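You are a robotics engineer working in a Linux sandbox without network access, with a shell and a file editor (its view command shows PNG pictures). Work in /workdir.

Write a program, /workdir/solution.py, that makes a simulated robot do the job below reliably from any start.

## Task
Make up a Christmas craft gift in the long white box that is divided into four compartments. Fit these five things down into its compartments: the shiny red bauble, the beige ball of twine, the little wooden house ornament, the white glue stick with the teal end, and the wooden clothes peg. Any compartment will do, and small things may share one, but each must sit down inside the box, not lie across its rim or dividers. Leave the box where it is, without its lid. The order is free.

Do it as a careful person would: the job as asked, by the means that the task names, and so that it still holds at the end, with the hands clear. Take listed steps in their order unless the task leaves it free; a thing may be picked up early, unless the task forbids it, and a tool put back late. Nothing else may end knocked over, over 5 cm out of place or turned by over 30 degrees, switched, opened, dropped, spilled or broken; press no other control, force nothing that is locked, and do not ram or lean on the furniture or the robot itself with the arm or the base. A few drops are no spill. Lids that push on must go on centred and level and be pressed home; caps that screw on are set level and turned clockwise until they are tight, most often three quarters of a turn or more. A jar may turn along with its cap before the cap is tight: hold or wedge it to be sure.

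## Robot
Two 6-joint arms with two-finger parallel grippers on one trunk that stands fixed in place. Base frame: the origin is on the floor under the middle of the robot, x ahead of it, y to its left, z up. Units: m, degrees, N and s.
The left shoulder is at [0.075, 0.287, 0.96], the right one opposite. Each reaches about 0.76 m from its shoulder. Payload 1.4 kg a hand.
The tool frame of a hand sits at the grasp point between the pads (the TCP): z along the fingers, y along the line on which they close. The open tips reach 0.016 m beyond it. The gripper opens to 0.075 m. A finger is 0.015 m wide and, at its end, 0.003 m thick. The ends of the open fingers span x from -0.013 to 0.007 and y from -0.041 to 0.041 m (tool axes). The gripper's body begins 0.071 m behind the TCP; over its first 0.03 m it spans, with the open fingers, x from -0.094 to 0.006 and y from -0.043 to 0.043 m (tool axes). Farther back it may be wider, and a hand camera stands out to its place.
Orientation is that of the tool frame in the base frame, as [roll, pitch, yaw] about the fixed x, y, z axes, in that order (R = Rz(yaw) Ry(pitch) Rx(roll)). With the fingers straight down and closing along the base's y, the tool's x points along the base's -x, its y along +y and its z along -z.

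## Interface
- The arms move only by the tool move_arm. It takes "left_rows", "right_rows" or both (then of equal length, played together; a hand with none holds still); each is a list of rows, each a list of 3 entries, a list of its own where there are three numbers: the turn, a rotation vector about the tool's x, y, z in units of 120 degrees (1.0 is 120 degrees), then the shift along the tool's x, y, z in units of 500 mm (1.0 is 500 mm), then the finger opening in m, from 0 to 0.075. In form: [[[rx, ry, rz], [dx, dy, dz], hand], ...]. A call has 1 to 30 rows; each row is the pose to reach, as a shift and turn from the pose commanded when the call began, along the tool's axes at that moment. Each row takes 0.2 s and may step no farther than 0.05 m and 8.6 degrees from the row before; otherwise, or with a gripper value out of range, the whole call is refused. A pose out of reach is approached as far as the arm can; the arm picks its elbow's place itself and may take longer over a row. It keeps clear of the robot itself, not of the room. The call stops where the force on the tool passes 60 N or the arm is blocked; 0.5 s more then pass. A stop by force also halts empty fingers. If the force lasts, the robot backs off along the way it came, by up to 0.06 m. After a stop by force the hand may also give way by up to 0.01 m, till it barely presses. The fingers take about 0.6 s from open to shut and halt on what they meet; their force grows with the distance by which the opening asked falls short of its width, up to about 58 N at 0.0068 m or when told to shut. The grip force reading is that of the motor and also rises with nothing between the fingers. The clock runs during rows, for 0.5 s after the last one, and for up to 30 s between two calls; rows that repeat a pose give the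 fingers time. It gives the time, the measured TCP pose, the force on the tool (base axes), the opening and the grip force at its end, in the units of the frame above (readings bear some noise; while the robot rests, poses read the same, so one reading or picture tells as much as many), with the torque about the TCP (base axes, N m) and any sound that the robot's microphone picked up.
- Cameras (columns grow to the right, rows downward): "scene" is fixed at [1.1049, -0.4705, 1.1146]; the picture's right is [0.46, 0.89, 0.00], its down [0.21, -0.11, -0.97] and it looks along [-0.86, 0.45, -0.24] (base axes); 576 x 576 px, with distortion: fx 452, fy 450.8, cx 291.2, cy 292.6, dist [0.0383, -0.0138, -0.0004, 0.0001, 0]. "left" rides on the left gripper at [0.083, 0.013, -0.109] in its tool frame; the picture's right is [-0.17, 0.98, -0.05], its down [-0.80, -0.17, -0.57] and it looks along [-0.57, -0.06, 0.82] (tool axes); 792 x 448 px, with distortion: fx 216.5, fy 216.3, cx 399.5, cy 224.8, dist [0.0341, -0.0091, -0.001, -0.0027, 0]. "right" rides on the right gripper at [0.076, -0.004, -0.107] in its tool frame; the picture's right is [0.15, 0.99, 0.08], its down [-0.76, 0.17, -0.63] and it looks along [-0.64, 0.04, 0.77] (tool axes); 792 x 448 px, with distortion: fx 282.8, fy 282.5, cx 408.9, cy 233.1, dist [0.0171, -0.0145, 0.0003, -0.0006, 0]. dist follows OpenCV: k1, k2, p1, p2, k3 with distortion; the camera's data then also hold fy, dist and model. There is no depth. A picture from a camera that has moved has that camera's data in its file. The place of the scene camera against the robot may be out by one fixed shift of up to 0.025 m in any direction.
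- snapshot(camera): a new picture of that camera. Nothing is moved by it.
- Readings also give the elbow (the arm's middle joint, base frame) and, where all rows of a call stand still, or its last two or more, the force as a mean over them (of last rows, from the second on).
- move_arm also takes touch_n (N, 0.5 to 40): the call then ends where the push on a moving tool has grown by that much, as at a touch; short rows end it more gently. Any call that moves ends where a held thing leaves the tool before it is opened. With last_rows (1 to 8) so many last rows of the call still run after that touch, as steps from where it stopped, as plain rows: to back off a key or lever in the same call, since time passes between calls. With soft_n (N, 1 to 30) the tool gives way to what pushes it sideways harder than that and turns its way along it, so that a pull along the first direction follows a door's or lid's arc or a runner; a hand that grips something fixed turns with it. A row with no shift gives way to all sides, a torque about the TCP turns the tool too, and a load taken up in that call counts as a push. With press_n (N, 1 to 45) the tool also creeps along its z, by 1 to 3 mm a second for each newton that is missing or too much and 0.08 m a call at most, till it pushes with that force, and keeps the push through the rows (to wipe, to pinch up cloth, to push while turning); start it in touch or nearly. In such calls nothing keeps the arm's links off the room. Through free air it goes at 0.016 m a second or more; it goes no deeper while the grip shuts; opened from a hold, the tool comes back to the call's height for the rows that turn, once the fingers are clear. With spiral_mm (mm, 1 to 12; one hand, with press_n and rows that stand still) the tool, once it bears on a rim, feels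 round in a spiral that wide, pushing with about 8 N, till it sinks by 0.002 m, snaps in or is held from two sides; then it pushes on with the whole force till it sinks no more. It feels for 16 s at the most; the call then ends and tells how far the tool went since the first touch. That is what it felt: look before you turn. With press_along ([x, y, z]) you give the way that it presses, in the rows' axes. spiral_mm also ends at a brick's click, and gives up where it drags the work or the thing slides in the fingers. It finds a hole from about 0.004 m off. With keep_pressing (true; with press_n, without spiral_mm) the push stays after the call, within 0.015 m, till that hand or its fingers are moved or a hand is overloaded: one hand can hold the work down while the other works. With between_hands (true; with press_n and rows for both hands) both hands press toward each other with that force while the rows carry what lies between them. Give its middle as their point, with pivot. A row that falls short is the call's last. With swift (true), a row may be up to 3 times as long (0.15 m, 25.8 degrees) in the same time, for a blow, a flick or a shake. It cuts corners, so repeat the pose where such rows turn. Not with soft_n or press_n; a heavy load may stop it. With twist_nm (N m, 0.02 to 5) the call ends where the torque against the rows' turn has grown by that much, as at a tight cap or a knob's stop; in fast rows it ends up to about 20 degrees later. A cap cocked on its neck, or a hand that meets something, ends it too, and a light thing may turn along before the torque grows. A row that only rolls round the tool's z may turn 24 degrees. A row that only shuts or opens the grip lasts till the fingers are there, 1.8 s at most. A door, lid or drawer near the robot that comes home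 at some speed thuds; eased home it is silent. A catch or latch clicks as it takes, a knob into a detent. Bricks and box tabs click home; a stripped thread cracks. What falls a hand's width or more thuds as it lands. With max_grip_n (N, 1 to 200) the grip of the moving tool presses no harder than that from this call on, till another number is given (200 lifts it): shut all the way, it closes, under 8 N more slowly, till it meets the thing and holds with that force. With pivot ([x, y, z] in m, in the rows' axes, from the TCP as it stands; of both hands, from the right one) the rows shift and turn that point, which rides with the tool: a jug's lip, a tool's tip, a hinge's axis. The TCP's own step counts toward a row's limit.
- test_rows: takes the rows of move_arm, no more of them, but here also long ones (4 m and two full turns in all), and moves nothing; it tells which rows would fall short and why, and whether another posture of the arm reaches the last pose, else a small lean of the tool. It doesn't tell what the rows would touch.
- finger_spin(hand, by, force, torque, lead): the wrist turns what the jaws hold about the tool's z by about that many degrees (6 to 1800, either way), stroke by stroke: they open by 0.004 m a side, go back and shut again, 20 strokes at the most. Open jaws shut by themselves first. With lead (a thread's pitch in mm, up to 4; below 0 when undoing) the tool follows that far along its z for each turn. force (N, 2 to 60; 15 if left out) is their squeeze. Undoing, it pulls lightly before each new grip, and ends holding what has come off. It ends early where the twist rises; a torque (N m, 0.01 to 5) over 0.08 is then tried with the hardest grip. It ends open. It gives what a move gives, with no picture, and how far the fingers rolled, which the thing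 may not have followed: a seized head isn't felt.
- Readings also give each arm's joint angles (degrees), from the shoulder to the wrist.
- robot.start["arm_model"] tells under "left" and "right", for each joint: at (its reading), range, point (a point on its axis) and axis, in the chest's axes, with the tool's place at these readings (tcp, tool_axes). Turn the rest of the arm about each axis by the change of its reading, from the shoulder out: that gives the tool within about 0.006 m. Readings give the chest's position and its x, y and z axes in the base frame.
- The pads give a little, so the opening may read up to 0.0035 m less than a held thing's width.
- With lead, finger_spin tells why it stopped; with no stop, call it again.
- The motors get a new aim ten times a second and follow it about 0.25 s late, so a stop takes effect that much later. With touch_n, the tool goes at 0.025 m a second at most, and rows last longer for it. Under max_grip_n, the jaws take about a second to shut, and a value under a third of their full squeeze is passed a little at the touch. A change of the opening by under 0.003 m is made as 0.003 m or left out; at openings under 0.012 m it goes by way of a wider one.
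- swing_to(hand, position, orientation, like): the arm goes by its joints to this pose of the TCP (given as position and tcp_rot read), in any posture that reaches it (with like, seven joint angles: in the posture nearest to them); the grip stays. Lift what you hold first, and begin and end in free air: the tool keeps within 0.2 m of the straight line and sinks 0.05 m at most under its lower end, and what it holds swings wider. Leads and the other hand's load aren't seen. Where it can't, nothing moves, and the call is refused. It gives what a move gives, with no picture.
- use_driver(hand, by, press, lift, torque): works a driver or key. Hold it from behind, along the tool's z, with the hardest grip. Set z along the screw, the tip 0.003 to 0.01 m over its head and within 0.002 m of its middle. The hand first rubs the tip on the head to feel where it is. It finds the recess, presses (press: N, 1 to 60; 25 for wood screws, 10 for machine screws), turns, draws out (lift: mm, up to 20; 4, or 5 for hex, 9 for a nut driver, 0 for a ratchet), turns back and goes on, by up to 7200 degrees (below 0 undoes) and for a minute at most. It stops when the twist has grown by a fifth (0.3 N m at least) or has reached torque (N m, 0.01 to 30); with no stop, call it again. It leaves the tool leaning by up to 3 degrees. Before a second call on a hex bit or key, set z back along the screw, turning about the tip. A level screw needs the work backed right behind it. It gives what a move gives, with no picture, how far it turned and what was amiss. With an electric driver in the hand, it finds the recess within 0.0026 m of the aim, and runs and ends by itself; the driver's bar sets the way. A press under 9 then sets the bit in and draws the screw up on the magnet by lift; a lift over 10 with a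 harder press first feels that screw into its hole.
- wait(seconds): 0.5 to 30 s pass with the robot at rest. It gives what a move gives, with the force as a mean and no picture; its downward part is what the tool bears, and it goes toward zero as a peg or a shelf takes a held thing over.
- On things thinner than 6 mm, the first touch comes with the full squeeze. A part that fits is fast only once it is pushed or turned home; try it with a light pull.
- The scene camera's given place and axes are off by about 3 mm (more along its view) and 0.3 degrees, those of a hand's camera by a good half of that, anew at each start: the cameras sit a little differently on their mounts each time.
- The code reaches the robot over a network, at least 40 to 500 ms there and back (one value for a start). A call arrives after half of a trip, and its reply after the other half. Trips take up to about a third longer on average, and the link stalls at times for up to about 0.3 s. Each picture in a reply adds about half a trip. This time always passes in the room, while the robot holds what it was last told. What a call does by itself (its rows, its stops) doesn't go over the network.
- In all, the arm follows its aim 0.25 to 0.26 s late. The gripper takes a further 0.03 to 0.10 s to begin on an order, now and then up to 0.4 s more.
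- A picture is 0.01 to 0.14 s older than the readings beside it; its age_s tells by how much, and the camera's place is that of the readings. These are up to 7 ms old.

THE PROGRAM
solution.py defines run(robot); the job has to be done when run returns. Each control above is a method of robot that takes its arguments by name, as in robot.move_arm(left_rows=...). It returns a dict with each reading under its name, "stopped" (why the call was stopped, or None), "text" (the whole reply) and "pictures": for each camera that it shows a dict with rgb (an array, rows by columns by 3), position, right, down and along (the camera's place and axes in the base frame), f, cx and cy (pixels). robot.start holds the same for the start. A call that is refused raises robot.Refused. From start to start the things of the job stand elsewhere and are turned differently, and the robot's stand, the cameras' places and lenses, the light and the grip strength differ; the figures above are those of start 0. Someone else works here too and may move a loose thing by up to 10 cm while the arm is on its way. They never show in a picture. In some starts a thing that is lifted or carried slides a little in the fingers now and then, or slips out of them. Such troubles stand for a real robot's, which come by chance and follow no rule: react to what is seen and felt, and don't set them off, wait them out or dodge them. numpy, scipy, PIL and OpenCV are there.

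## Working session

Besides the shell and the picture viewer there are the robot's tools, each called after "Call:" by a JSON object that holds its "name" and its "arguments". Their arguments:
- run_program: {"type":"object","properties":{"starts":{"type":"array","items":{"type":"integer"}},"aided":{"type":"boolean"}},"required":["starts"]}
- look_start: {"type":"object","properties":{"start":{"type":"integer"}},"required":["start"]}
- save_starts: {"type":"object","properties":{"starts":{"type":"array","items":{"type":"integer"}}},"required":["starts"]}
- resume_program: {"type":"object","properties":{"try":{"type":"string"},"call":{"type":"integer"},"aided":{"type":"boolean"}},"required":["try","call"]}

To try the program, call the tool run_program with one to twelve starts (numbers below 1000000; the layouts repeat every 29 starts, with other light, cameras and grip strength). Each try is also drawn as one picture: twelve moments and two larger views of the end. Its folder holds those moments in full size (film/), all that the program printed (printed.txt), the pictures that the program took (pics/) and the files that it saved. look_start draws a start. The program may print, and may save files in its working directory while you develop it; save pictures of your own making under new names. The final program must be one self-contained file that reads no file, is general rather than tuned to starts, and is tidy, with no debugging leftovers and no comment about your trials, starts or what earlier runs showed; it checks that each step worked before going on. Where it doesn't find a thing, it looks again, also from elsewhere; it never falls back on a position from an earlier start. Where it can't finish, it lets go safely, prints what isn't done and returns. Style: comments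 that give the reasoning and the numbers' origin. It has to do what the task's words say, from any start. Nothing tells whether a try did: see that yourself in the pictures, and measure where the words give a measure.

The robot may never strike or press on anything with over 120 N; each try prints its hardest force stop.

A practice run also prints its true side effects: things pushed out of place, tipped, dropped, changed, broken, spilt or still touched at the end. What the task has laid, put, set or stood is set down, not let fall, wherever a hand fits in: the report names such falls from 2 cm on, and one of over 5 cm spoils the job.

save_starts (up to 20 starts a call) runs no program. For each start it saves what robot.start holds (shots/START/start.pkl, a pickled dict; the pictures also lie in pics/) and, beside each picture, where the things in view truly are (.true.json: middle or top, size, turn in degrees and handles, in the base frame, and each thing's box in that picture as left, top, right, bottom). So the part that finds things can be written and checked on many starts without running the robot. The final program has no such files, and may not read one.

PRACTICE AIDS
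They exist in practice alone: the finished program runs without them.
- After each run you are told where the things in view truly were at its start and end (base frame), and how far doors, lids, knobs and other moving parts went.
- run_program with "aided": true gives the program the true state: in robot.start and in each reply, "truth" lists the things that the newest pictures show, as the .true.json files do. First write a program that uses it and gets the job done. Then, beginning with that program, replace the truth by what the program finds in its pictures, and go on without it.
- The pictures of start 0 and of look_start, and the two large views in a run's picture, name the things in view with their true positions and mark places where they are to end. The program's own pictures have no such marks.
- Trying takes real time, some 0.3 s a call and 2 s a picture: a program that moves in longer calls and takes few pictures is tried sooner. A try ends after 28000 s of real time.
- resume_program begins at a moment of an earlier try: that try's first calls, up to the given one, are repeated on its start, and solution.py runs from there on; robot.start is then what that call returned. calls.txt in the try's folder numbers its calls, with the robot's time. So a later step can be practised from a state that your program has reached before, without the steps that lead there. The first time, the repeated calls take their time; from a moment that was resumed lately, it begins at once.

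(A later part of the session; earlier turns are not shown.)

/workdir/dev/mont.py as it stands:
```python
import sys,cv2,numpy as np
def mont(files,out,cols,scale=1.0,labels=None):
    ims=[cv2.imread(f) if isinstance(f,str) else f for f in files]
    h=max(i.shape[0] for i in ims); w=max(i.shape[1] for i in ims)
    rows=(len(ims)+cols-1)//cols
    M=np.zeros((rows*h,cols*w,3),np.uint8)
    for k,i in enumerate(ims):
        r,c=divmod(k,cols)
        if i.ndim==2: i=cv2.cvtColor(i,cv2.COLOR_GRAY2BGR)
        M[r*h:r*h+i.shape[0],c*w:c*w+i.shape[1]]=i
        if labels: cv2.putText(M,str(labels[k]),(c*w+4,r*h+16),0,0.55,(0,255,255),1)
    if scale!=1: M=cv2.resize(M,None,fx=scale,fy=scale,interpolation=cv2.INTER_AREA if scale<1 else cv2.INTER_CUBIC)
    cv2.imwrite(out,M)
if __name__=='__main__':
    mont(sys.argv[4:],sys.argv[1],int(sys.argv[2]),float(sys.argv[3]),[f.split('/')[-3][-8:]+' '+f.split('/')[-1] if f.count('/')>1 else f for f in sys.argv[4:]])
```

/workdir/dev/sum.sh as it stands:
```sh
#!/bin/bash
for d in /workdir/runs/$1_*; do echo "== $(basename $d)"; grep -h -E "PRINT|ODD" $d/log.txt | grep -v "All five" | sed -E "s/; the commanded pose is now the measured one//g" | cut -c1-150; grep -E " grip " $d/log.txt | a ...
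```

Call:
{"name": "run_program", "arguments": {"starts": [112,113,114,115,122,123]}}

```text
start 112: the program ran to its end; ended at 415 s after 215 calls; force stops 0; side effects: none; picture: runs/025_start112/film.png
truly, at the start (base frame, m): boxed bauble middle [0.483, -0.216, 0.785], turned -86.0 degrees; divided bauble box middle [0.6, 0.057, 0.787], turned 160.0 degrees; ball of twine middle [0.51, 0.353, 0.784], turned -70.0 degrees; wooden house ornament middle [0.474, 0.256, 0.8], turned -153.0 degrees; glue stick middle [0.613, -0.234, 0.766], turned -86.0 degrees; clothes peg middle [0.406, -0.075, 0.759], turned -90.0 degrees
truly, at the end (base frame, m): boxed bauble middle [0.565, 0.068, 0.784], turned -16.0 degrees; divided bauble box middle [0.598, 0.057, 0.787], turned 162.0 degrees; ball of twine middle [0.626, 0.038, 0.788], turned -135.0 degrees; wooden house ornament middle [0.698, 0.051, 0.804], turned -162.0 degrees; glue stick middle [0.507, 0.089, 0.771], turned 153.0 degrees; clothes peg middle [0.496, 0.108, 0.763], turned -116.0 degrees
truly, parts that move: left table drawer slides from 0 (shut) to 320 (open) mm: 0 at the start, 0 to 0 on the way, 0 at the end; right table drawer slides from 0 (shut) to 320 (open) mm: 0 at the start, 0 to 0 on the way, 0 at the end; green fold-out ornament cover turns from 0 (shut) to 355 (open) degrees: -0 at the start, -0 to -0 on the way, -0 at the end; brown fold-out ornament cover turns from 0 (shut) to 355 (open) degrees: 354.7 at the start, 354.7 to 354.7 on the way, 354.7 at the end
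All five things sit in the box's compartments.

start 113: the program ran to its end; ended at 1040 s after 376 calls; force stops 0; side effects: none; picture: runs/025_start113/film.png
truly, at the start (base frame, m): boxed bauble middle [0.455, -0.202, 0.8], turned -90.0 degrees; divided bauble box middle [0.551, 0.056, 0.802], turned 22.0 degrees; ball of twine middle [0.524, 0.292, 0.799], turned -12.0 degrees; wooden house ornament middle [0.615, 0.239, 0.815], turned 97.0 degrees; glue stick middle [0.594, -0.22, 0.781], turned -90.0 degrees; clothes peg middle [0.414, -0.096, 0.774], turned -170.0 degrees
truly, at the end (base frame, m): boxed bauble middle [0.518, 0.052, 0.802], turned 5.0 degrees; divided bauble box middle [0.555, 0.055, 0.802], turned 21.0 degrees; ball of twine middle [0.656, 0.073, 0.803], turned -3.0 degrees; wooden house ornament middle [0.592, 0.069, 0.819], turned 139.0 degrees; glue stick middle [0.471, 0.024, 0.786], turned -163.0 degrees
truly, parts that move: left table drawer slides from 0 (shut) to 320 (open) mm: 0 at the start, 0 to 0 on the way, 0 at the end; right table drawer slides from 0 (shut) to 320 (open) mm: 0 at the start, 0 to 0 on the way, 0 at the end; green fold-out ornament cover turns from 0 (shut) to 355 (open) degrees: -0 at the start, -0 to -0 on the way, -0 at the end; brown fold-out ornament cover turns from 0 (shut) to 355 (open) degrees: 354.7 at the start, 354.7 to 354.7 on the way, 354.7 at the end
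The clothes peg: it is not where it was.
Not done: the clothes peg is not in the box.

start 114: the program ran to its end; ended at 505 s after 235 calls; force stops 0; side effects: none; picture: runs/025_start114/film.png
truly, at the start (base frame, m): boxed bauble middle [0.453, -0.259, 0.793], turned -95.0 degrees; divided bauble box middle [0.553, -0.03, 0.794], turned -63.0 degrees; ball of twine middle [0.446, 0.229, 0.791], turned 144.0 degrees; wooden house ornament middle [0.599, 0.251, 0.807], turned 157.0 degrees; glue stick middle [0.579, -0.289, 0.773], turned -105.0 degrees; clothes peg middle [0.385, -0.192, 0.766], turned 54.0 degrees
truly, at the end (base frame, m): boxed bauble middle [0.51, 0.057, 0.79], turned 111.0 degrees; divided bauble box middle [0.555, -0.03, 0.794], turned -63.0 degrees; ball of twine middle [0.549, 0.004, 0.795], turned 35.0 degrees; wooden house ornament middle [0.603, -0.045, 0.811], turned 149.0 degrees; glue stick middle [0.597, -0.122, 0.778], turned -70.0 degrees; clothes peg middle [0.553, -0.073, 0.77], turned 33.0 degrees
truly, parts that move: left table drawer slides from 0 (shut) to 320 (open) mm: 0 at the start, 0 to 0 on the way, 0 at the end; right table drawer slides from 0 (shut) to 320 (open) mm: 0 at the start, 0 to 0 on the way, 0 at the end; green fold-out ornament cover turns from 0 (shut) to 355 (open) degrees: -0 at the start, -0 to -0 on the way, -0 at the end; brown fold-out ornament cover turns from 0 (shut) to 355 (open) degrees: 354.7 at the start, 354.7 to 354.7 on the way, 354.7 at the end
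All five things sit in the box's compartments.

start 115: the program ran to its end; ended at 445 s after 231 calls; force stops 0; side effects: none; picture: runs/025_start115/film.png
truly, at the start (base frame, m): boxed bauble middle [0.511, -0.179, 0.793], turned -83.0 degrees; divided bauble box middle [0.549, 0.035, 0.795], turned -84.0 degrees; ball of twine middle [0.38, 0.368, 0.791], turned -177.0 degrees; wooden house ornament middle [0.651, 0.2, 0.808], turned 1.0 degrees; glue stick middle [0.652, -0.188, 0.774], turned -100.0 degrees; clothes peg middle [0.427, -0.194, 0.767], turned -76.0 degrees
truly, at the end (base frame, m): boxed bauble middle [0.553, 0.008, 0.789], turned -68.0 degrees; divided bauble box middle [0.548, 0.037, 0.795], turned -83.0 degrees; ball of twine middle [0.539, 0.137, 0.795], turned 146.0 degrees; wooden house ornament middle [0.545, 0.069, 0.812], turned 12.0 degrees
truly, parts that move: left table drawer slides from 0 (shut) to 320 (open) mm: 0 at the start, 0 to 0 on the way, 0 at the end; green fold-out ornament cover turns from 0 (shut) to 355 (open) degrees: -0 at the start, -0 to -0 on the way, -0 at the end; right table drawer slides from 0 (shut) to 320 (open) mm: 0 at the start, 0 to 0 on the way, 0 at the end
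The glue stick: it is not where it was.
All five things sit in the box's compartments.

start 122: the program ran to its end; ended at 394 s after 209 calls; force stops 0; side effects: none; picture: runs/025_start122/film.png
truly, at the start (base frame, m): boxed bauble middle [0.466, -0.274, 0.787], turned -93.0 degrees; divided bauble box middle [0.643, -0.037, 0.789], turned 37.0 degrees; ball of twine middle [0.457, 0.188, 0.786], turned -7.0 degrees; wooden house ornament middle [0.504, 0.274, 0.802], turned -80.0 degrees; glue stick middle [0.614, -0.307, 0.768], turned -91.0 degrees; clothes peg middle [0.389, -0.181, 0.76], turned 81.0 degrees
truly, at the end (base frame, m): boxed bauble middle [0.612, -0.058, 0.781], turned 12.0 degrees; divided bauble box middle [0.642, -0.035, 0.789], turned 35.0 degrees; ball of twine middle [0.664, -0.009, 0.79], turned -13.0 degrees; wooden house ornament middle [0.721, 0.046, 0.806], turned 166.0 degrees; glue stick middle [0.565, -0.095, 0.772], turned 30.0 degrees; clothes peg middle [0.587, -0.091, 0.764], turned 121.0 degrees
truly, parts that move: left table drawer slides from 0 (shut) to 320 (open) mm: 0 at the start, 0 to 0 on the way, 0 at the end; right table drawer slides from 0 (shut) to 320 (open) mm: 0 at the start, 0 to 0 on the way, 0 at the end; green fold-out ornament cover turns from 0 (shut) to 355 (open) degrees: -0 at the start, -0 to -0 on the way, -0 at the end; brown fold-out ornament cover turns from 0 (shut) to 355 (open) degrees: 354.7 at the start, 354.7 to 354.7 on the way, 354.7 at the end
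All five things sit in the box's compartments.

start 123: the program ran to its end; ended at 434 s after 253 calls; force stops 0; side effects: none; picture: runs/025_start123/film.png
truly, at the start (base frame, m): boxed bauble middle [0.465, -0.239, 0.791], turned -91.0 degrees; divided bauble box middle [0.623, -0.029, 0.793], turned 177.0 degrees; ball of twine middle [0.524, 0.231, 0.79], turned 107.0 degrees; wooden house ornament middle [0.632, 0.231, 0.806], turned 7.0 degrees; glue stick middle [0.598, -0.269, 0.772], turned -91.0 degrees; clothes peg middle [0.394, -0.054, 0.765], turned -100.0 degrees
truly, at the end (base frame, m): boxed bauble middle [0.591, -0.002, 0.792], turned -12.0 degrees; divided bauble box middle [0.628, 0.001, 0.793], turned -171.0 degrees; ball of twine middle [0.665, -0.017, 0.794], turned 51.0 degrees; wooden house ornament middle [0.657, 0.036, 0.81], turned 35.0 degrees; glue stick middle [0.526, -0.01, 0.776], turned 15.0 degrees; clothes peg middle [0.552, -0.006, 0.769], turned -82.0 degrees
truly, parts that move: left table drawer slides from 0 (shut) to 320 (open) mm: 0 at the start, 0 to 0 on the way, 0 at the end; right table drawer slides from 0 (shut) to 320 (open) mm: 0 at the start, 0 to 0 on the way, 0 at the end; green fold-out ornament cover turns from 0 (shut) to 355 (open) degrees: -0 at the start, -0 to -0 on the way, -0 at the end; brown fold-out ornament cover turns from 0 (shut) to 355 (open) degrees: 354.7 at the start, 354.7 to 354.7 on the way, 354.7 at the end
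All five things sit in the box's compartments.
```

```bash
cd /workdir && dev/sum.sh 025 | cut -c1-300; grep -vE " mv |lower|  pic " runs/025_start113/log.txt | grep -E "peg|PRINT|PLAN" | sed -E 's/ +/ /g' | cut -c1-170 | head -60
```

```text
== 025_start112
0.0/11.0/26.1 19.0/18.9/0.1 15.6/16.1/0.1 0.0/24.0/16.4 32.0/29.0/0.0 25.7/26.2/0.1 32.0/31.9/0.1 28.6/28.8/0.0 0.0/53.9/16.8 65.2/64.9/0.0 0.0/60.5/34.8 71.8/71.5/0.1 0.0/22.2/15.9 33.5/33.2/0.0 
94:peg:0.53 212:peg:0.33 
== 025_start113
[121 316s] PRINT The clothes peg: it is not where it was.
[376 1040s] PRINT Not done: the clothes peg is not in the box.
0.0/11.9/17.6 19.9/19.9/0.0 16.6/16.8/0.1 0.0/24.1/16.5 32.1/32.2/0.1 28.9/29.0/0.1 0.0/53.9/17.0 65.2/64.8/0.1 0.0/61.2/32.7 72.5/72.1/0.0 0.0/47.3/16.1 58.6/59.2/0.0 
22:house:0.45 24:house:0.57 115:peg:0.24 117:peg:0.57 117:peg:0.52 119:peg:0.42 121:peg:0.44 121:peg:0.52 121:peg:0.37 124:peg:0.60 124:peg:0.56 126:peg:0.51 128:peg:0.56 128:peg:0.58 128:peg:0.38 145:peg:0.45 148:peg:0.57 148:peg:0.57 150:peg:0.52 150:peg:0.52 152:peg:0.58 152:peg:0.58 152:peg:0.53
== 025_start114
0.0/11.2/16.4 19.2/19.2/0.0 15.9/16.4/0.0 0.0/24.2/17.8 32.2/28.8/0.1 25.5/25.7/0.0 32.2/29.8/0.0 26.5/26.7/0.1 32.2/31.9/0.1 28.6/28.8/0.1 0.0/53.9/18.1 65.2/64.8/0.0 0.0/60.8/35.2 72.1/71.6/0.1 0.0/22.3/17.4 33.6/33.2/0.0 
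17:house:0.52 229:stick:0.28 232:bauble:0.29 
== 025_start115
[68 174s] PRINT The glue stick: it is not where it was.
0.0/11.7/17.8 19.7/19.8/0.1 16.5/16.8/0.1 0.0/24.0/16.6 32.0/32.1/0.0 28.8/29.1/0.1 0.0/54.0/17.6 65.3/60.0/0.0 56.7/57.0/0.1 65.3/65.1/0.1 0.0/60.9/34.3 72.2/71.7/0.1 0.0/22.5/16.3 30.5/30.6/0.0 27.3/27.6/0.1 
17:house:0.55 59:stick:0.61 59:stick:0.61 65:stick:0.07 105:peg:0.30 226:peg:0.06 228:twine:0.43 
== 025_start122
0.0/11.6/16.9 19.6/19.7/0.1 16.4/16.7/0.1 0.0/24.3/16.1 32.3/32.4/0.1 29.1/29.4/0.1 0.0/54.0/17.1 65.3/64.8/0.1 0.0/61.0/36.1 72.3/72.1/0.0 0.0/22.4/15.8 30.4/30.2/0.1 26.9/27.3/0.0 
51:peg:0.48 88:peg:0.27 169:house:0.59 169:house:0.61 206:peg:0.00 208:peg:0.30 
== 025_start123
0.0/12.2/16.3 20.2/20.1/0.1 16.8/17.0/0.0 0.0/24.1/16.5 32.1/32.3/0.0 29.0/29.2/0.1 0.0/54.1/17.7 65.4/59.2/0.0 55.9/56.1/0.1 65.4/65.3/0.0 0.0/61.2/34.1 72.5/72.1/0.0 0.0/22.1/15.7 33.4/33.0/0.2 
121:peg:0.42 247:peg:0.00 
[24 94s] find clothes peg [8, 6, 4, 2, 17, 15, 13, 11] () -> 0.93 [-185.6 -89.6 4. ] rpy[ 0. 0. 168.] 10s
[37 145s] PLAN 7.1 R0 risk 1.0 pick tilt 22 cant -0 lean 22 sk[0. 0.] grasp [-2.6 0. 16.5] place tilt 20 cant 0 lean 20 spot [-102.2 -17.3 11.6] rpy[ -0. -2. -82.] room 7
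[37 145s] PLAN 7.1 R0 risk 1.4 pick tilt 16 cant 0 lean 16 sk[ 0. -0.] grasp [-3.4 0. 8.6] place tilt 11 cant -7 lean 8 spot [-93.6 4.4 26.6] rpy[-7. 8. 89.] room 9 -0
[37 145s] PLAN 7.1 R1 risk 2.5 pick tilt 14 cant 8 lean -12 sk[-2. 1.] grasp [-3.9 0. 6.3] place tilt 33 cant 8 lean 32 spot [-31.2 24.3 40.4] rpy[ 37. 17. -101.] room 3 
[37 145s] PLAN 7.1 L3 risk 0.8 pick tilt 33 cant -0 lean 33 sk[0. 0.] grasp [-4.5 0. 4.3] place tilt 37 cant -14 lean 35 spot [100.7 -16. 39.2] rpy[-14. -4. -14.] room 3 
[37 145s] PLAN 7.1 L2 risk 0.3 pick tilt 30 cant -0 lean 30 sk[-0. 0.] grasp [-5.4 -4.6 1.4] place tilt 32 cant -1 lean 32 spot [39.6 0.4 33.9] rpy[-2. 1. 90.] room 13 7
[39 177s] find clothes peg [39] (0.02, 0.45) -> 1.15 [-183.1 -90.2 4. ] rpy[ 0. 0. 169.] 0s
[39 177s] find clothes peg [39] (0.02, 0.45) -> 1.15 [-184. -89.9 4. ] rpy[ 0. 0. 169.] 0s
[46 186s] find clothes peg [46] (0.02, 0.45) -> 1.10 [-185.1 -88.8 4. ] rpy[ 0. 0. 169.] 0s
[46 186s] find clothes peg [39, 46] (0.02, 0.45) -> 1.10 [-185.3 -89.2 4. ] rpy[ 0. 0. 169.] 0s
[56 200s] held clothes peg [-102.8 -17.5 87.1] rpy[ -2. -1. -82.] ray [-1.8 7.3 -6.6]
[72 217s] find clothes peg [72] (0.042, 0.75) -> 0.99 [-102.7 -13.7 8. ] rpy[ 0. 0. -82.] 0s
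[72 217s] PLAN 5.1 R0 risk 1.8 pick tilt 15 cant 0 lean 15 sk[ 0. -0.] grasp [-5.7 0. 8.6] place tilt 10 cant -7 lean 7 spot [-93.3 3.3 27.3] rpy[-8. 9. 88.] room 10 -0
[72 217s] PLAN 5.1 R1 risk 2.3 pick tilt 13 cant 6 lean -11 sk[0. 0.] grasp [-3.8 -0. 6.6] place tilt 32 cant 9 lean 31 spot [-32. 25.6 38.4] rpy[ 34. 18. -99.] room 3 -1
[72 217s] PLAN 5.1 L3 risk 0.8 pick tilt 32 cant 0 lean 32 sk[0. 0.] grasp [-4.7 -0. 3.7] place tilt 37 cant -15 lean 34 spot [100.8 -17.4 37.6] rpy[-15. -4. -15.] room 3
[72 217s] PLAN 5.1 L2 risk 0.2 pick tilt 30 cant -0 lean 30 sk[-0. 0.] grasp [-5.4 -4.6 1.5] place tilt 32 cant -1 lean 31 spot [40.4 -0.5 33.7] rpy[-1. 1. 89.] room 13 8
[112 278s] find clothes peg [112] (0.021, 0.75) -> 0.76 [-76.2 -2. 63.6] rpy[ 90. 0. -90.] 1s
[112 278s] PLAN 5.3 L2 risk 1.0 pick tilt 14 cant -0 lean 14 sk[1. 0.] grasp [ 0.2 -0. 15.5] place tilt 22 cant 11 lean 19 spot [41.9 14.7 13. ] rpy[101. -5. -96.] room 1
[112 278s] PLAN 5.3 R1 risk 2.3 pick tilt 13 cant 4 lean -12 sk[-0. -0.] grasp [-3.7 -0. 7.1] place tilt 30 cant 8 lean 29 spot [-31.2 25.4 38.6] rpy[ 33. 18. -100.] room
[112 278s] PLAN 5.3 L3 risk 0.7 pick tilt 32 cant 0 lean 32 sk[ 0. -0.] grasp [-4.8 0. 3.5] place tilt 37 cant -15 lean 34 spot [100.7 -18. 37.6] rpy[-15. -4. -15.] room 
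[112 278s] PLAN 5.3 L0 risk 1.2 pick tilt 21 cant -0 lean 21 sk[ 1. -0.] grasp [-3. -4.6 9.3] place tilt 13 cant 2 lean 13 spot [-113.9 13.8 36.1] rpy[ 8. -2. 90.] room 4
[115 300s] find clothes peg [115] (0.02, 0.45) -> 0.24 [-76.2 -2. 63.6] rpy[ 90. 0. -90.] 0s
[117 303s] find clothes peg [117] (0.042, 0.75) -> 0.57 [-76.2 -2. 63.6] rpy[ 90. 0. -90.] 1s
[117 303s] find clothes peg [117] (0.126, 0.75) -> 0.52 [-76.2 -2. 63.6] rpy[ 90. 0. -90.] 3s
[119 309s] find clothes peg [119] (0.042, 0.75) -> 0.42 [-76.2 -2. 63.6] rpy[ 90. 0. -90.] 2s
[119 309s] find clothes peg [119] (0.126, 0.75) -> 0.75 [-76.2 -2. 63.6] rpy[ 90. 0. -90.] 3s
[121 316s] find clothes peg [121] (0.042, 0.75) -> 0.44 [-76.2 -2. 63.6] rpy[ 90. 0. -90.] 1s
[121 316s] find clothes peg [121] (0.126, 0.75) -> 0.52 [-76.2 -2. 63.6] rpy[ 90. 0. -90.] 3s
[121 316s] find clothes peg [117, 119, 121] (0.168,) -> 0.37 [-76.2 -2. 63.6] rpy[ 90. 0. -90.] 10s
[121 316s] PRINT The clothes peg: it is not where it was.
[124 334s] find clothes peg [124] (0.042, 0.75) -> 0.60 [-76.2 -2. 63.6] rpy[ 90. 0. -90.] 2s
[124 334s] find clothes peg [124] (0.126, 0.75) -> 0.56 [-76.2 -2. 63.6] rpy[ 90. 0. -90.] 4s
[126 342s] find clothes peg [126] (0.042, 0.75) -> 0.51 [-76.2 -2. 63.6] rpy[ 90. 0. -90.] 2s
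[126 342s] find clothes peg [126] (0.126, 0.75) -> 0.67 [-76.2 -2. 63.6] rpy[ 90. 0. -90.] 3s
[128 350s] find clothes peg [128] (0.042, 0.75) -> 0.56 [-76.2 -2. 63.6] rpy[ 90. 0. -90.] 2s
[128 350s] find clothes peg [128] (0.126, 0.75) -> 0.58 [-76.2 -2. 63.6] rpy[ 90. 0. -90.] 3s
[128 350s] find clothes peg [124, 126, 128] (0.168,) -> 0.38 [-76.2 -2. 63.6] rpy[ 90. 0. -90.] 12s
[145 395s] find clothes peg [136, 134, 132, 130, 145, 143, 141, 139] () -> 0.45 [249.8 259. 6.6] rpy[ 90. 0. 180.] 33s
[148 432s] find clothes peg [148] (0.042, 0.75) -> 0.57 [249.9 258.9 6.6] rpy[ 90. 0. 180.] 1s
[148 432s] find clothes peg [148] (0.126, 0.75) -> 0.57 [249.9 258.9 6.6] rpy[ 90. 0. 180.] 2s
[150 437s] find clothes peg [150] (0.042, 0.75) -> 0.52 [249.8 259. 6.6] rpy[ 90. 0. 180.] 1s
[150 437s] find clothes peg [150] (0.126, 0.75) -> 0.52 [249.8 259. 6.6] rpy[ 90. 0. 180.] 2s
[152 442s] find clothes peg [152] (0.042, 0.75) -> 0.58 [249.8 258.9 6.6] rpy[ 90. 0. 180.] 1s
[152 442s] find clothes peg [152] (0.126, 0.75) -> 0.58 [249.8 258.9 6.6] rpy[ 90. 0. 180.] 2s
[152 442s] find clothes peg [148, 150, 152] (0.168,) -> 0.53 [249.8 258.9 6.6] rpy[ 90. 0. 180.] 6s
[165 472s] find clothes peg [158, 156, 154, 165, 163, 161] () -> 0.28 [-77.3 -18.4 63.6] rpy[90. 0. 91.] 33s
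[168 510s] find clothes peg [168] (0.042, 0.75) -> 0.44 [-77.3 -18.4 63.6] rpy[90. 0. 91.] 2s
[168 510s] find clothes peg [168] (0.126, 0.75) -> 0.51 [-77.3 -18.4 63.6] rpy[90. 0. 91.] 3s
[170 517s] find clothes peg [170] (0.042, 0.75) -> 0.56 [-77.3 -18.4 63.6] rpy[90. 0. 91.] 2s
[170 517s] find clothes peg [170] (0.126, 0.75) -> 0.56 [-77.3 -18.4 63.6] rpy[90. 0. 91.] 3s
[172 526s] find clothes peg [172] (0.042, 0.75) -> 0.22 [-77.3 -18.4 63.6] rpy[90. -0. 91.] 1s
[172 526s] find clothes peg [172] (0.126, 0.75) -> 0.60 [-77.3 -18.4 63.6] rpy[90. -0. 91.] 4s
[172 526s] find clothes peg [168, 170, 172] (0.168,) -> 0.41 [-77.3 -18.4 63.6] rpy[90. -0. 91.] 11s
[185 563s] find clothes peg [178, 176, 174, 185, 183, 181] () -> 0.24 [-49.3 564.2 6.6] rpy[90. 0. 43.] 33s
[188 598s] find clothes peg [188] (0.042, 0.75) -> 0.45 [-49.2 564.2 6.6] rpy[90. 0. 43.] 1s
[188 598s] find clothes peg [188] (0.126, 0.75) -> 0.41 [-49.2 564.2 6.6] rpy[90. 0. 43.] 1s
[190 602s] find clothes peg [190] (0.042, 0.75) -> 0.44 [-49.1 564.1 6.6] rpy[90. 0. 43.] 1s
[190 602s] find clothes peg [190] (0.126, 0.75) -> 0.44 [-49.1 564.1 6.6] rpy[90. 0. 43.] 1s
[192 607s] find clothes peg [192] (0.042, 0.75) -> 0.00 [-49.1 564.1 6.6] rpy[90. 0. 43.] 1s
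[192 607s] find clothes peg [192] (0.126, 0.75) -> 0.10 [-49.1 564.1 6.6] rpy[90. 0. 43.] 1s
```

View /workdir/runs/025_start113/film.png

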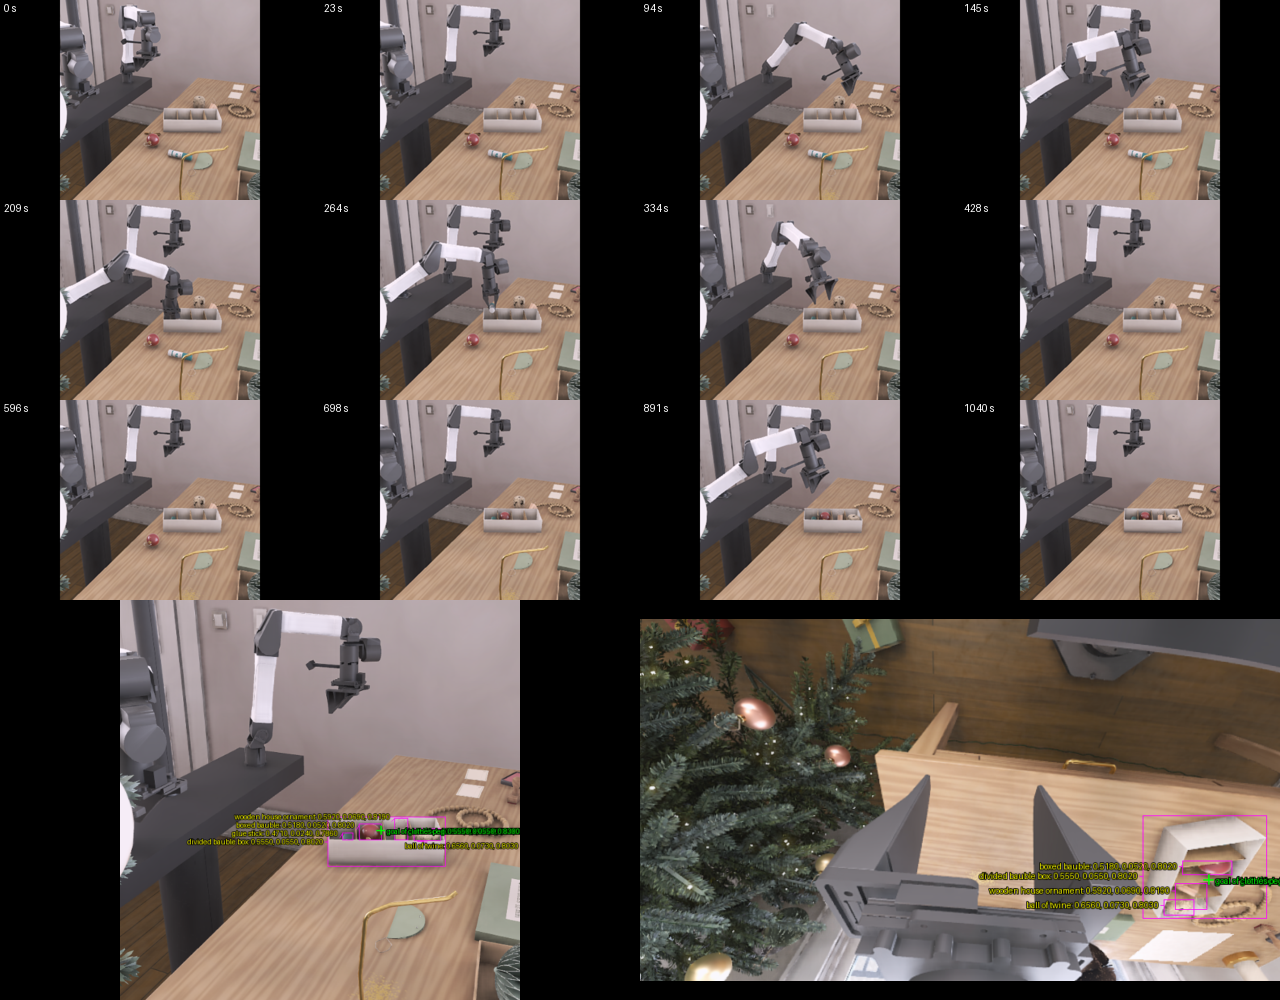

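```bash
cd /workdir && python dev/mont.py /tmp/m.png 2 0.75 runs/025_start113/f072.jpg runs/025_start113/f112.jpg runs/025_start113/f119.jpg runs/025_start113/f148.jpg; grep -E "box in pic|PRINT| grip |held|revise" runs/025_start123/log.txt | sed -E 's/ +/ /g; s/pick tilt.*place/place/' | cut -c1-150 | tail -52
```

```text
[66 143s] box in pic 66 False 0.04 seen 0.46 [613.1 -28.8 766. ] -3.0
[66 143s] revise 0s R0 risk 2.0 place tilt 21 cant -2 lean 21 spot [-100. 8.1 27.4] rpy[-2. -7. 94.] room 5 -0
[77 155s] grip 0.0 gap 24.1 16.5 at [ -22.9 -239.9 19.6]
[85 167s] box in pic 85 False 0.01 seen 0.71 [613.1 -28.8 766. ] -3.0
[85 167s] held glue stick [-100.5 6.8 100.6] rpy[-0. -7. 94.] ray [-1. 8.5 -5.2]
[94 185s] box in pic 94 False 0.02 seen 0.21 [613.1 -28.8 766. ] -3.0
[94 185s] box in pic 92 True 0.49 seen 1.00 [617.2 -10.6 766. ] 5.5
[94 185s] box in pic 90 True 0.49 seen 0.29 [615.2 -10.5 765.8] 6.0
[94 185s] box in pic 88 True 0.50 seen 0.93 [613.5 -9.7 765.9] 6.5
[94 185s] revise 0s R0 risk 2.0 place tilt 22 cant -2 lean 22 spot [-100. 8.1 27.4] rpy[-2. -7. 94.] room 5 -1
[101 195s] box in pic 101 True 0.48 seen 0.69 [616.5 -9.5 765.5] 6.1
[101 195s] held glue stick [-105.2 10.6 94.2] rpy[-1. -8. 94.] ray [-0.9 8.6 -5. ]
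[101 195s] revise 0s R0 risk 1.8 place tilt 21 cant -2 lean 21 spot [-100. 8.1 27.4] rpy[-2. -7. 94.] room 5 -1
[116 209s] grip 32.1 gap 32.3 0.0 at [-97.4 -4.2 35.5]
[117 211s] grip 29.0 gap 29.2 0.1 at [-97.4 -4.3 35.6]
[121 216s] box in pic 121 True 0.47 seen 0.94 [616.3 -9.9 765.7] 6.1
[123 219s] box in pic 123 True 0.46 seen 0.98 [616.8 -8. 765.3] 6.3
[125 236s] box in pic 125 True 0.53 seen 0.87 [616.6 -8. 765.3] 6.4
[125 236s] revise 0s R1 risk 3.1 place tilt 38 cant 10 lean 37 spot [-31.4 25.6 43.9] rpy[ 6. -1. -96.] room 3 -1
[132 247s] box in pic 132 True 0.55 seen 0.72 [616.5 -8. 765.2] 6.4
[132 247s] revise 0s R1 risk 3.1 place tilt 38 cant 9 lean 37 spot [-31.4 25.5 43.9] rpy[ 5. -2. -97.] room 3 -1
[142 264s] grip 0.0 gap 54.1 17.7 at [-187. -194.2 31.4]
[148 275s] box in pic 148 True 0.47 seen 0.61 [616.8 -7.7 764.9] 6.5
[148 275s] held red bauble [-32.8 25.3 112.6] rpy[ 5. -2. -97.] ray [ 7. 6.6 -2.7]
[148 275s] revise 0s R1 risk 2.5 place tilt 38 cant 9 lean 37 spot [-31.4 25.5 43.9] rpy[ 5. -2. -97.] room 3 -2
[159 291s] grip 65.4 gap 59.2 0.0 at [-36.3 22.1 45.7]
[160 292s] grip 55.9 gap 56.1 0.1 at [-35.2 22.6 45.2]
[162 295s] grip 65.4 gap 65.3 0.0 at [-31.7 23.9 53.9]
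[166 301s] box in pic 166 True 0.49 seen 0.79 [622.7 -4.4 764.9] 8.2
[169 319s] box in pic 169 True 0.45 seen 0.30 [620.2 1.5 765.3] 8.9
[169 319s] revise 0s L2 risk 1.9 place tilt 45 cant -17 lean 42 spot [ 33.2 -17. 42.4] rpy[ -8. -16. -65.] room 1 1
[175 325s] box in pic 175 None 0.14 seen 0.11 [620.2 1.5 765.3] 8.9
[175 325s] revise 0s L2 risk 2.1 place tilt 44 cant -18 lean 41 spot [ 33.2 -17.2 42.4] rpy[ -8. -16. -70.] room 1 0
[182 333s] grip 0.0 gap 61.2 34.1 at [-76.3 238.5 31.4]
[188 343s] box in pic 188 True 0.49 seen 0.36 [621.4 1.2 764.3] 8.9
[188 343s] held ball of twine [ 29.3 -15. 115.7] rpy[-12. -13. -68.] ray [ 9.1 -3.7 -1.5]
[188 343s] revise 1s L2 risk 1.8 place tilt 45 cant -19 lean 41 spot [ 33.5 -17.1 42.3] rpy[-14. -13. -65.] room -0 1
[197 353s] grip 72.5 gap 72.1 0.0 at [ 27.4 -16.5 42. ]
[201 358s] box in pic 201 True 0.48 seen 0.42 [619.1 1.9 764.1] 8.8
[203 365s] box in pic 203 True 0.47 seen 0.98 [618.3 2.4 764.1] 8.8
[203 365s] revise 0s L2 risk 1.9 place tilt 43 cant -2 lean 43 spot [31.1 30.6 37.6] rpy[-2. 8. -3.] room 4 0
[208 370s] box in pic 208 True 0.42 seen 0.72 [618.4 2.4 764.5] 8.8
[208 370s] revise 0s L2 risk 1.9 place tilt 43 cant -2 lean 43 spot [31.1 30.5 37.6] rpy[-2. 8. -2.] room 5 0
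[220 384s] grip 0.0 gap 22.1 15.7 at [ 17.9 236.4 44.1]
[228 396s] box in pic 228 True 0.50 seen 0.36 [618.8 2.2 764.5] 8.8
[228 396s] held wooden house [ 33.8 30.7 106. ] rpy[-2. 10. -2.] ray [ 9.6 -1. -2.7]
[228 396s] revise 1s L2 risk 0.9 place tilt 44 cant 0 lean 44 spot [31.5 32.6 39.5] rpy[ 0. 10. -2.] room 4 2
[243 411s] grip 33.4 gap 33.0 0.2 at [12.1 32.7 60.3]
[247 417s] box in pic 247 True 0.51 seen 0.33 [618.5 1.8 764.5] 8.9
[249 420s] box in pic 249 True 0.39 seen 0.76 [617. 1.8 765.3] 8.9
[252 427s] box in pic 252 True 0.41 seen 0.52 [617. 1.8 765.2] 8.7
[253 434s] PRINT All five things sit in the box's compartments.
```

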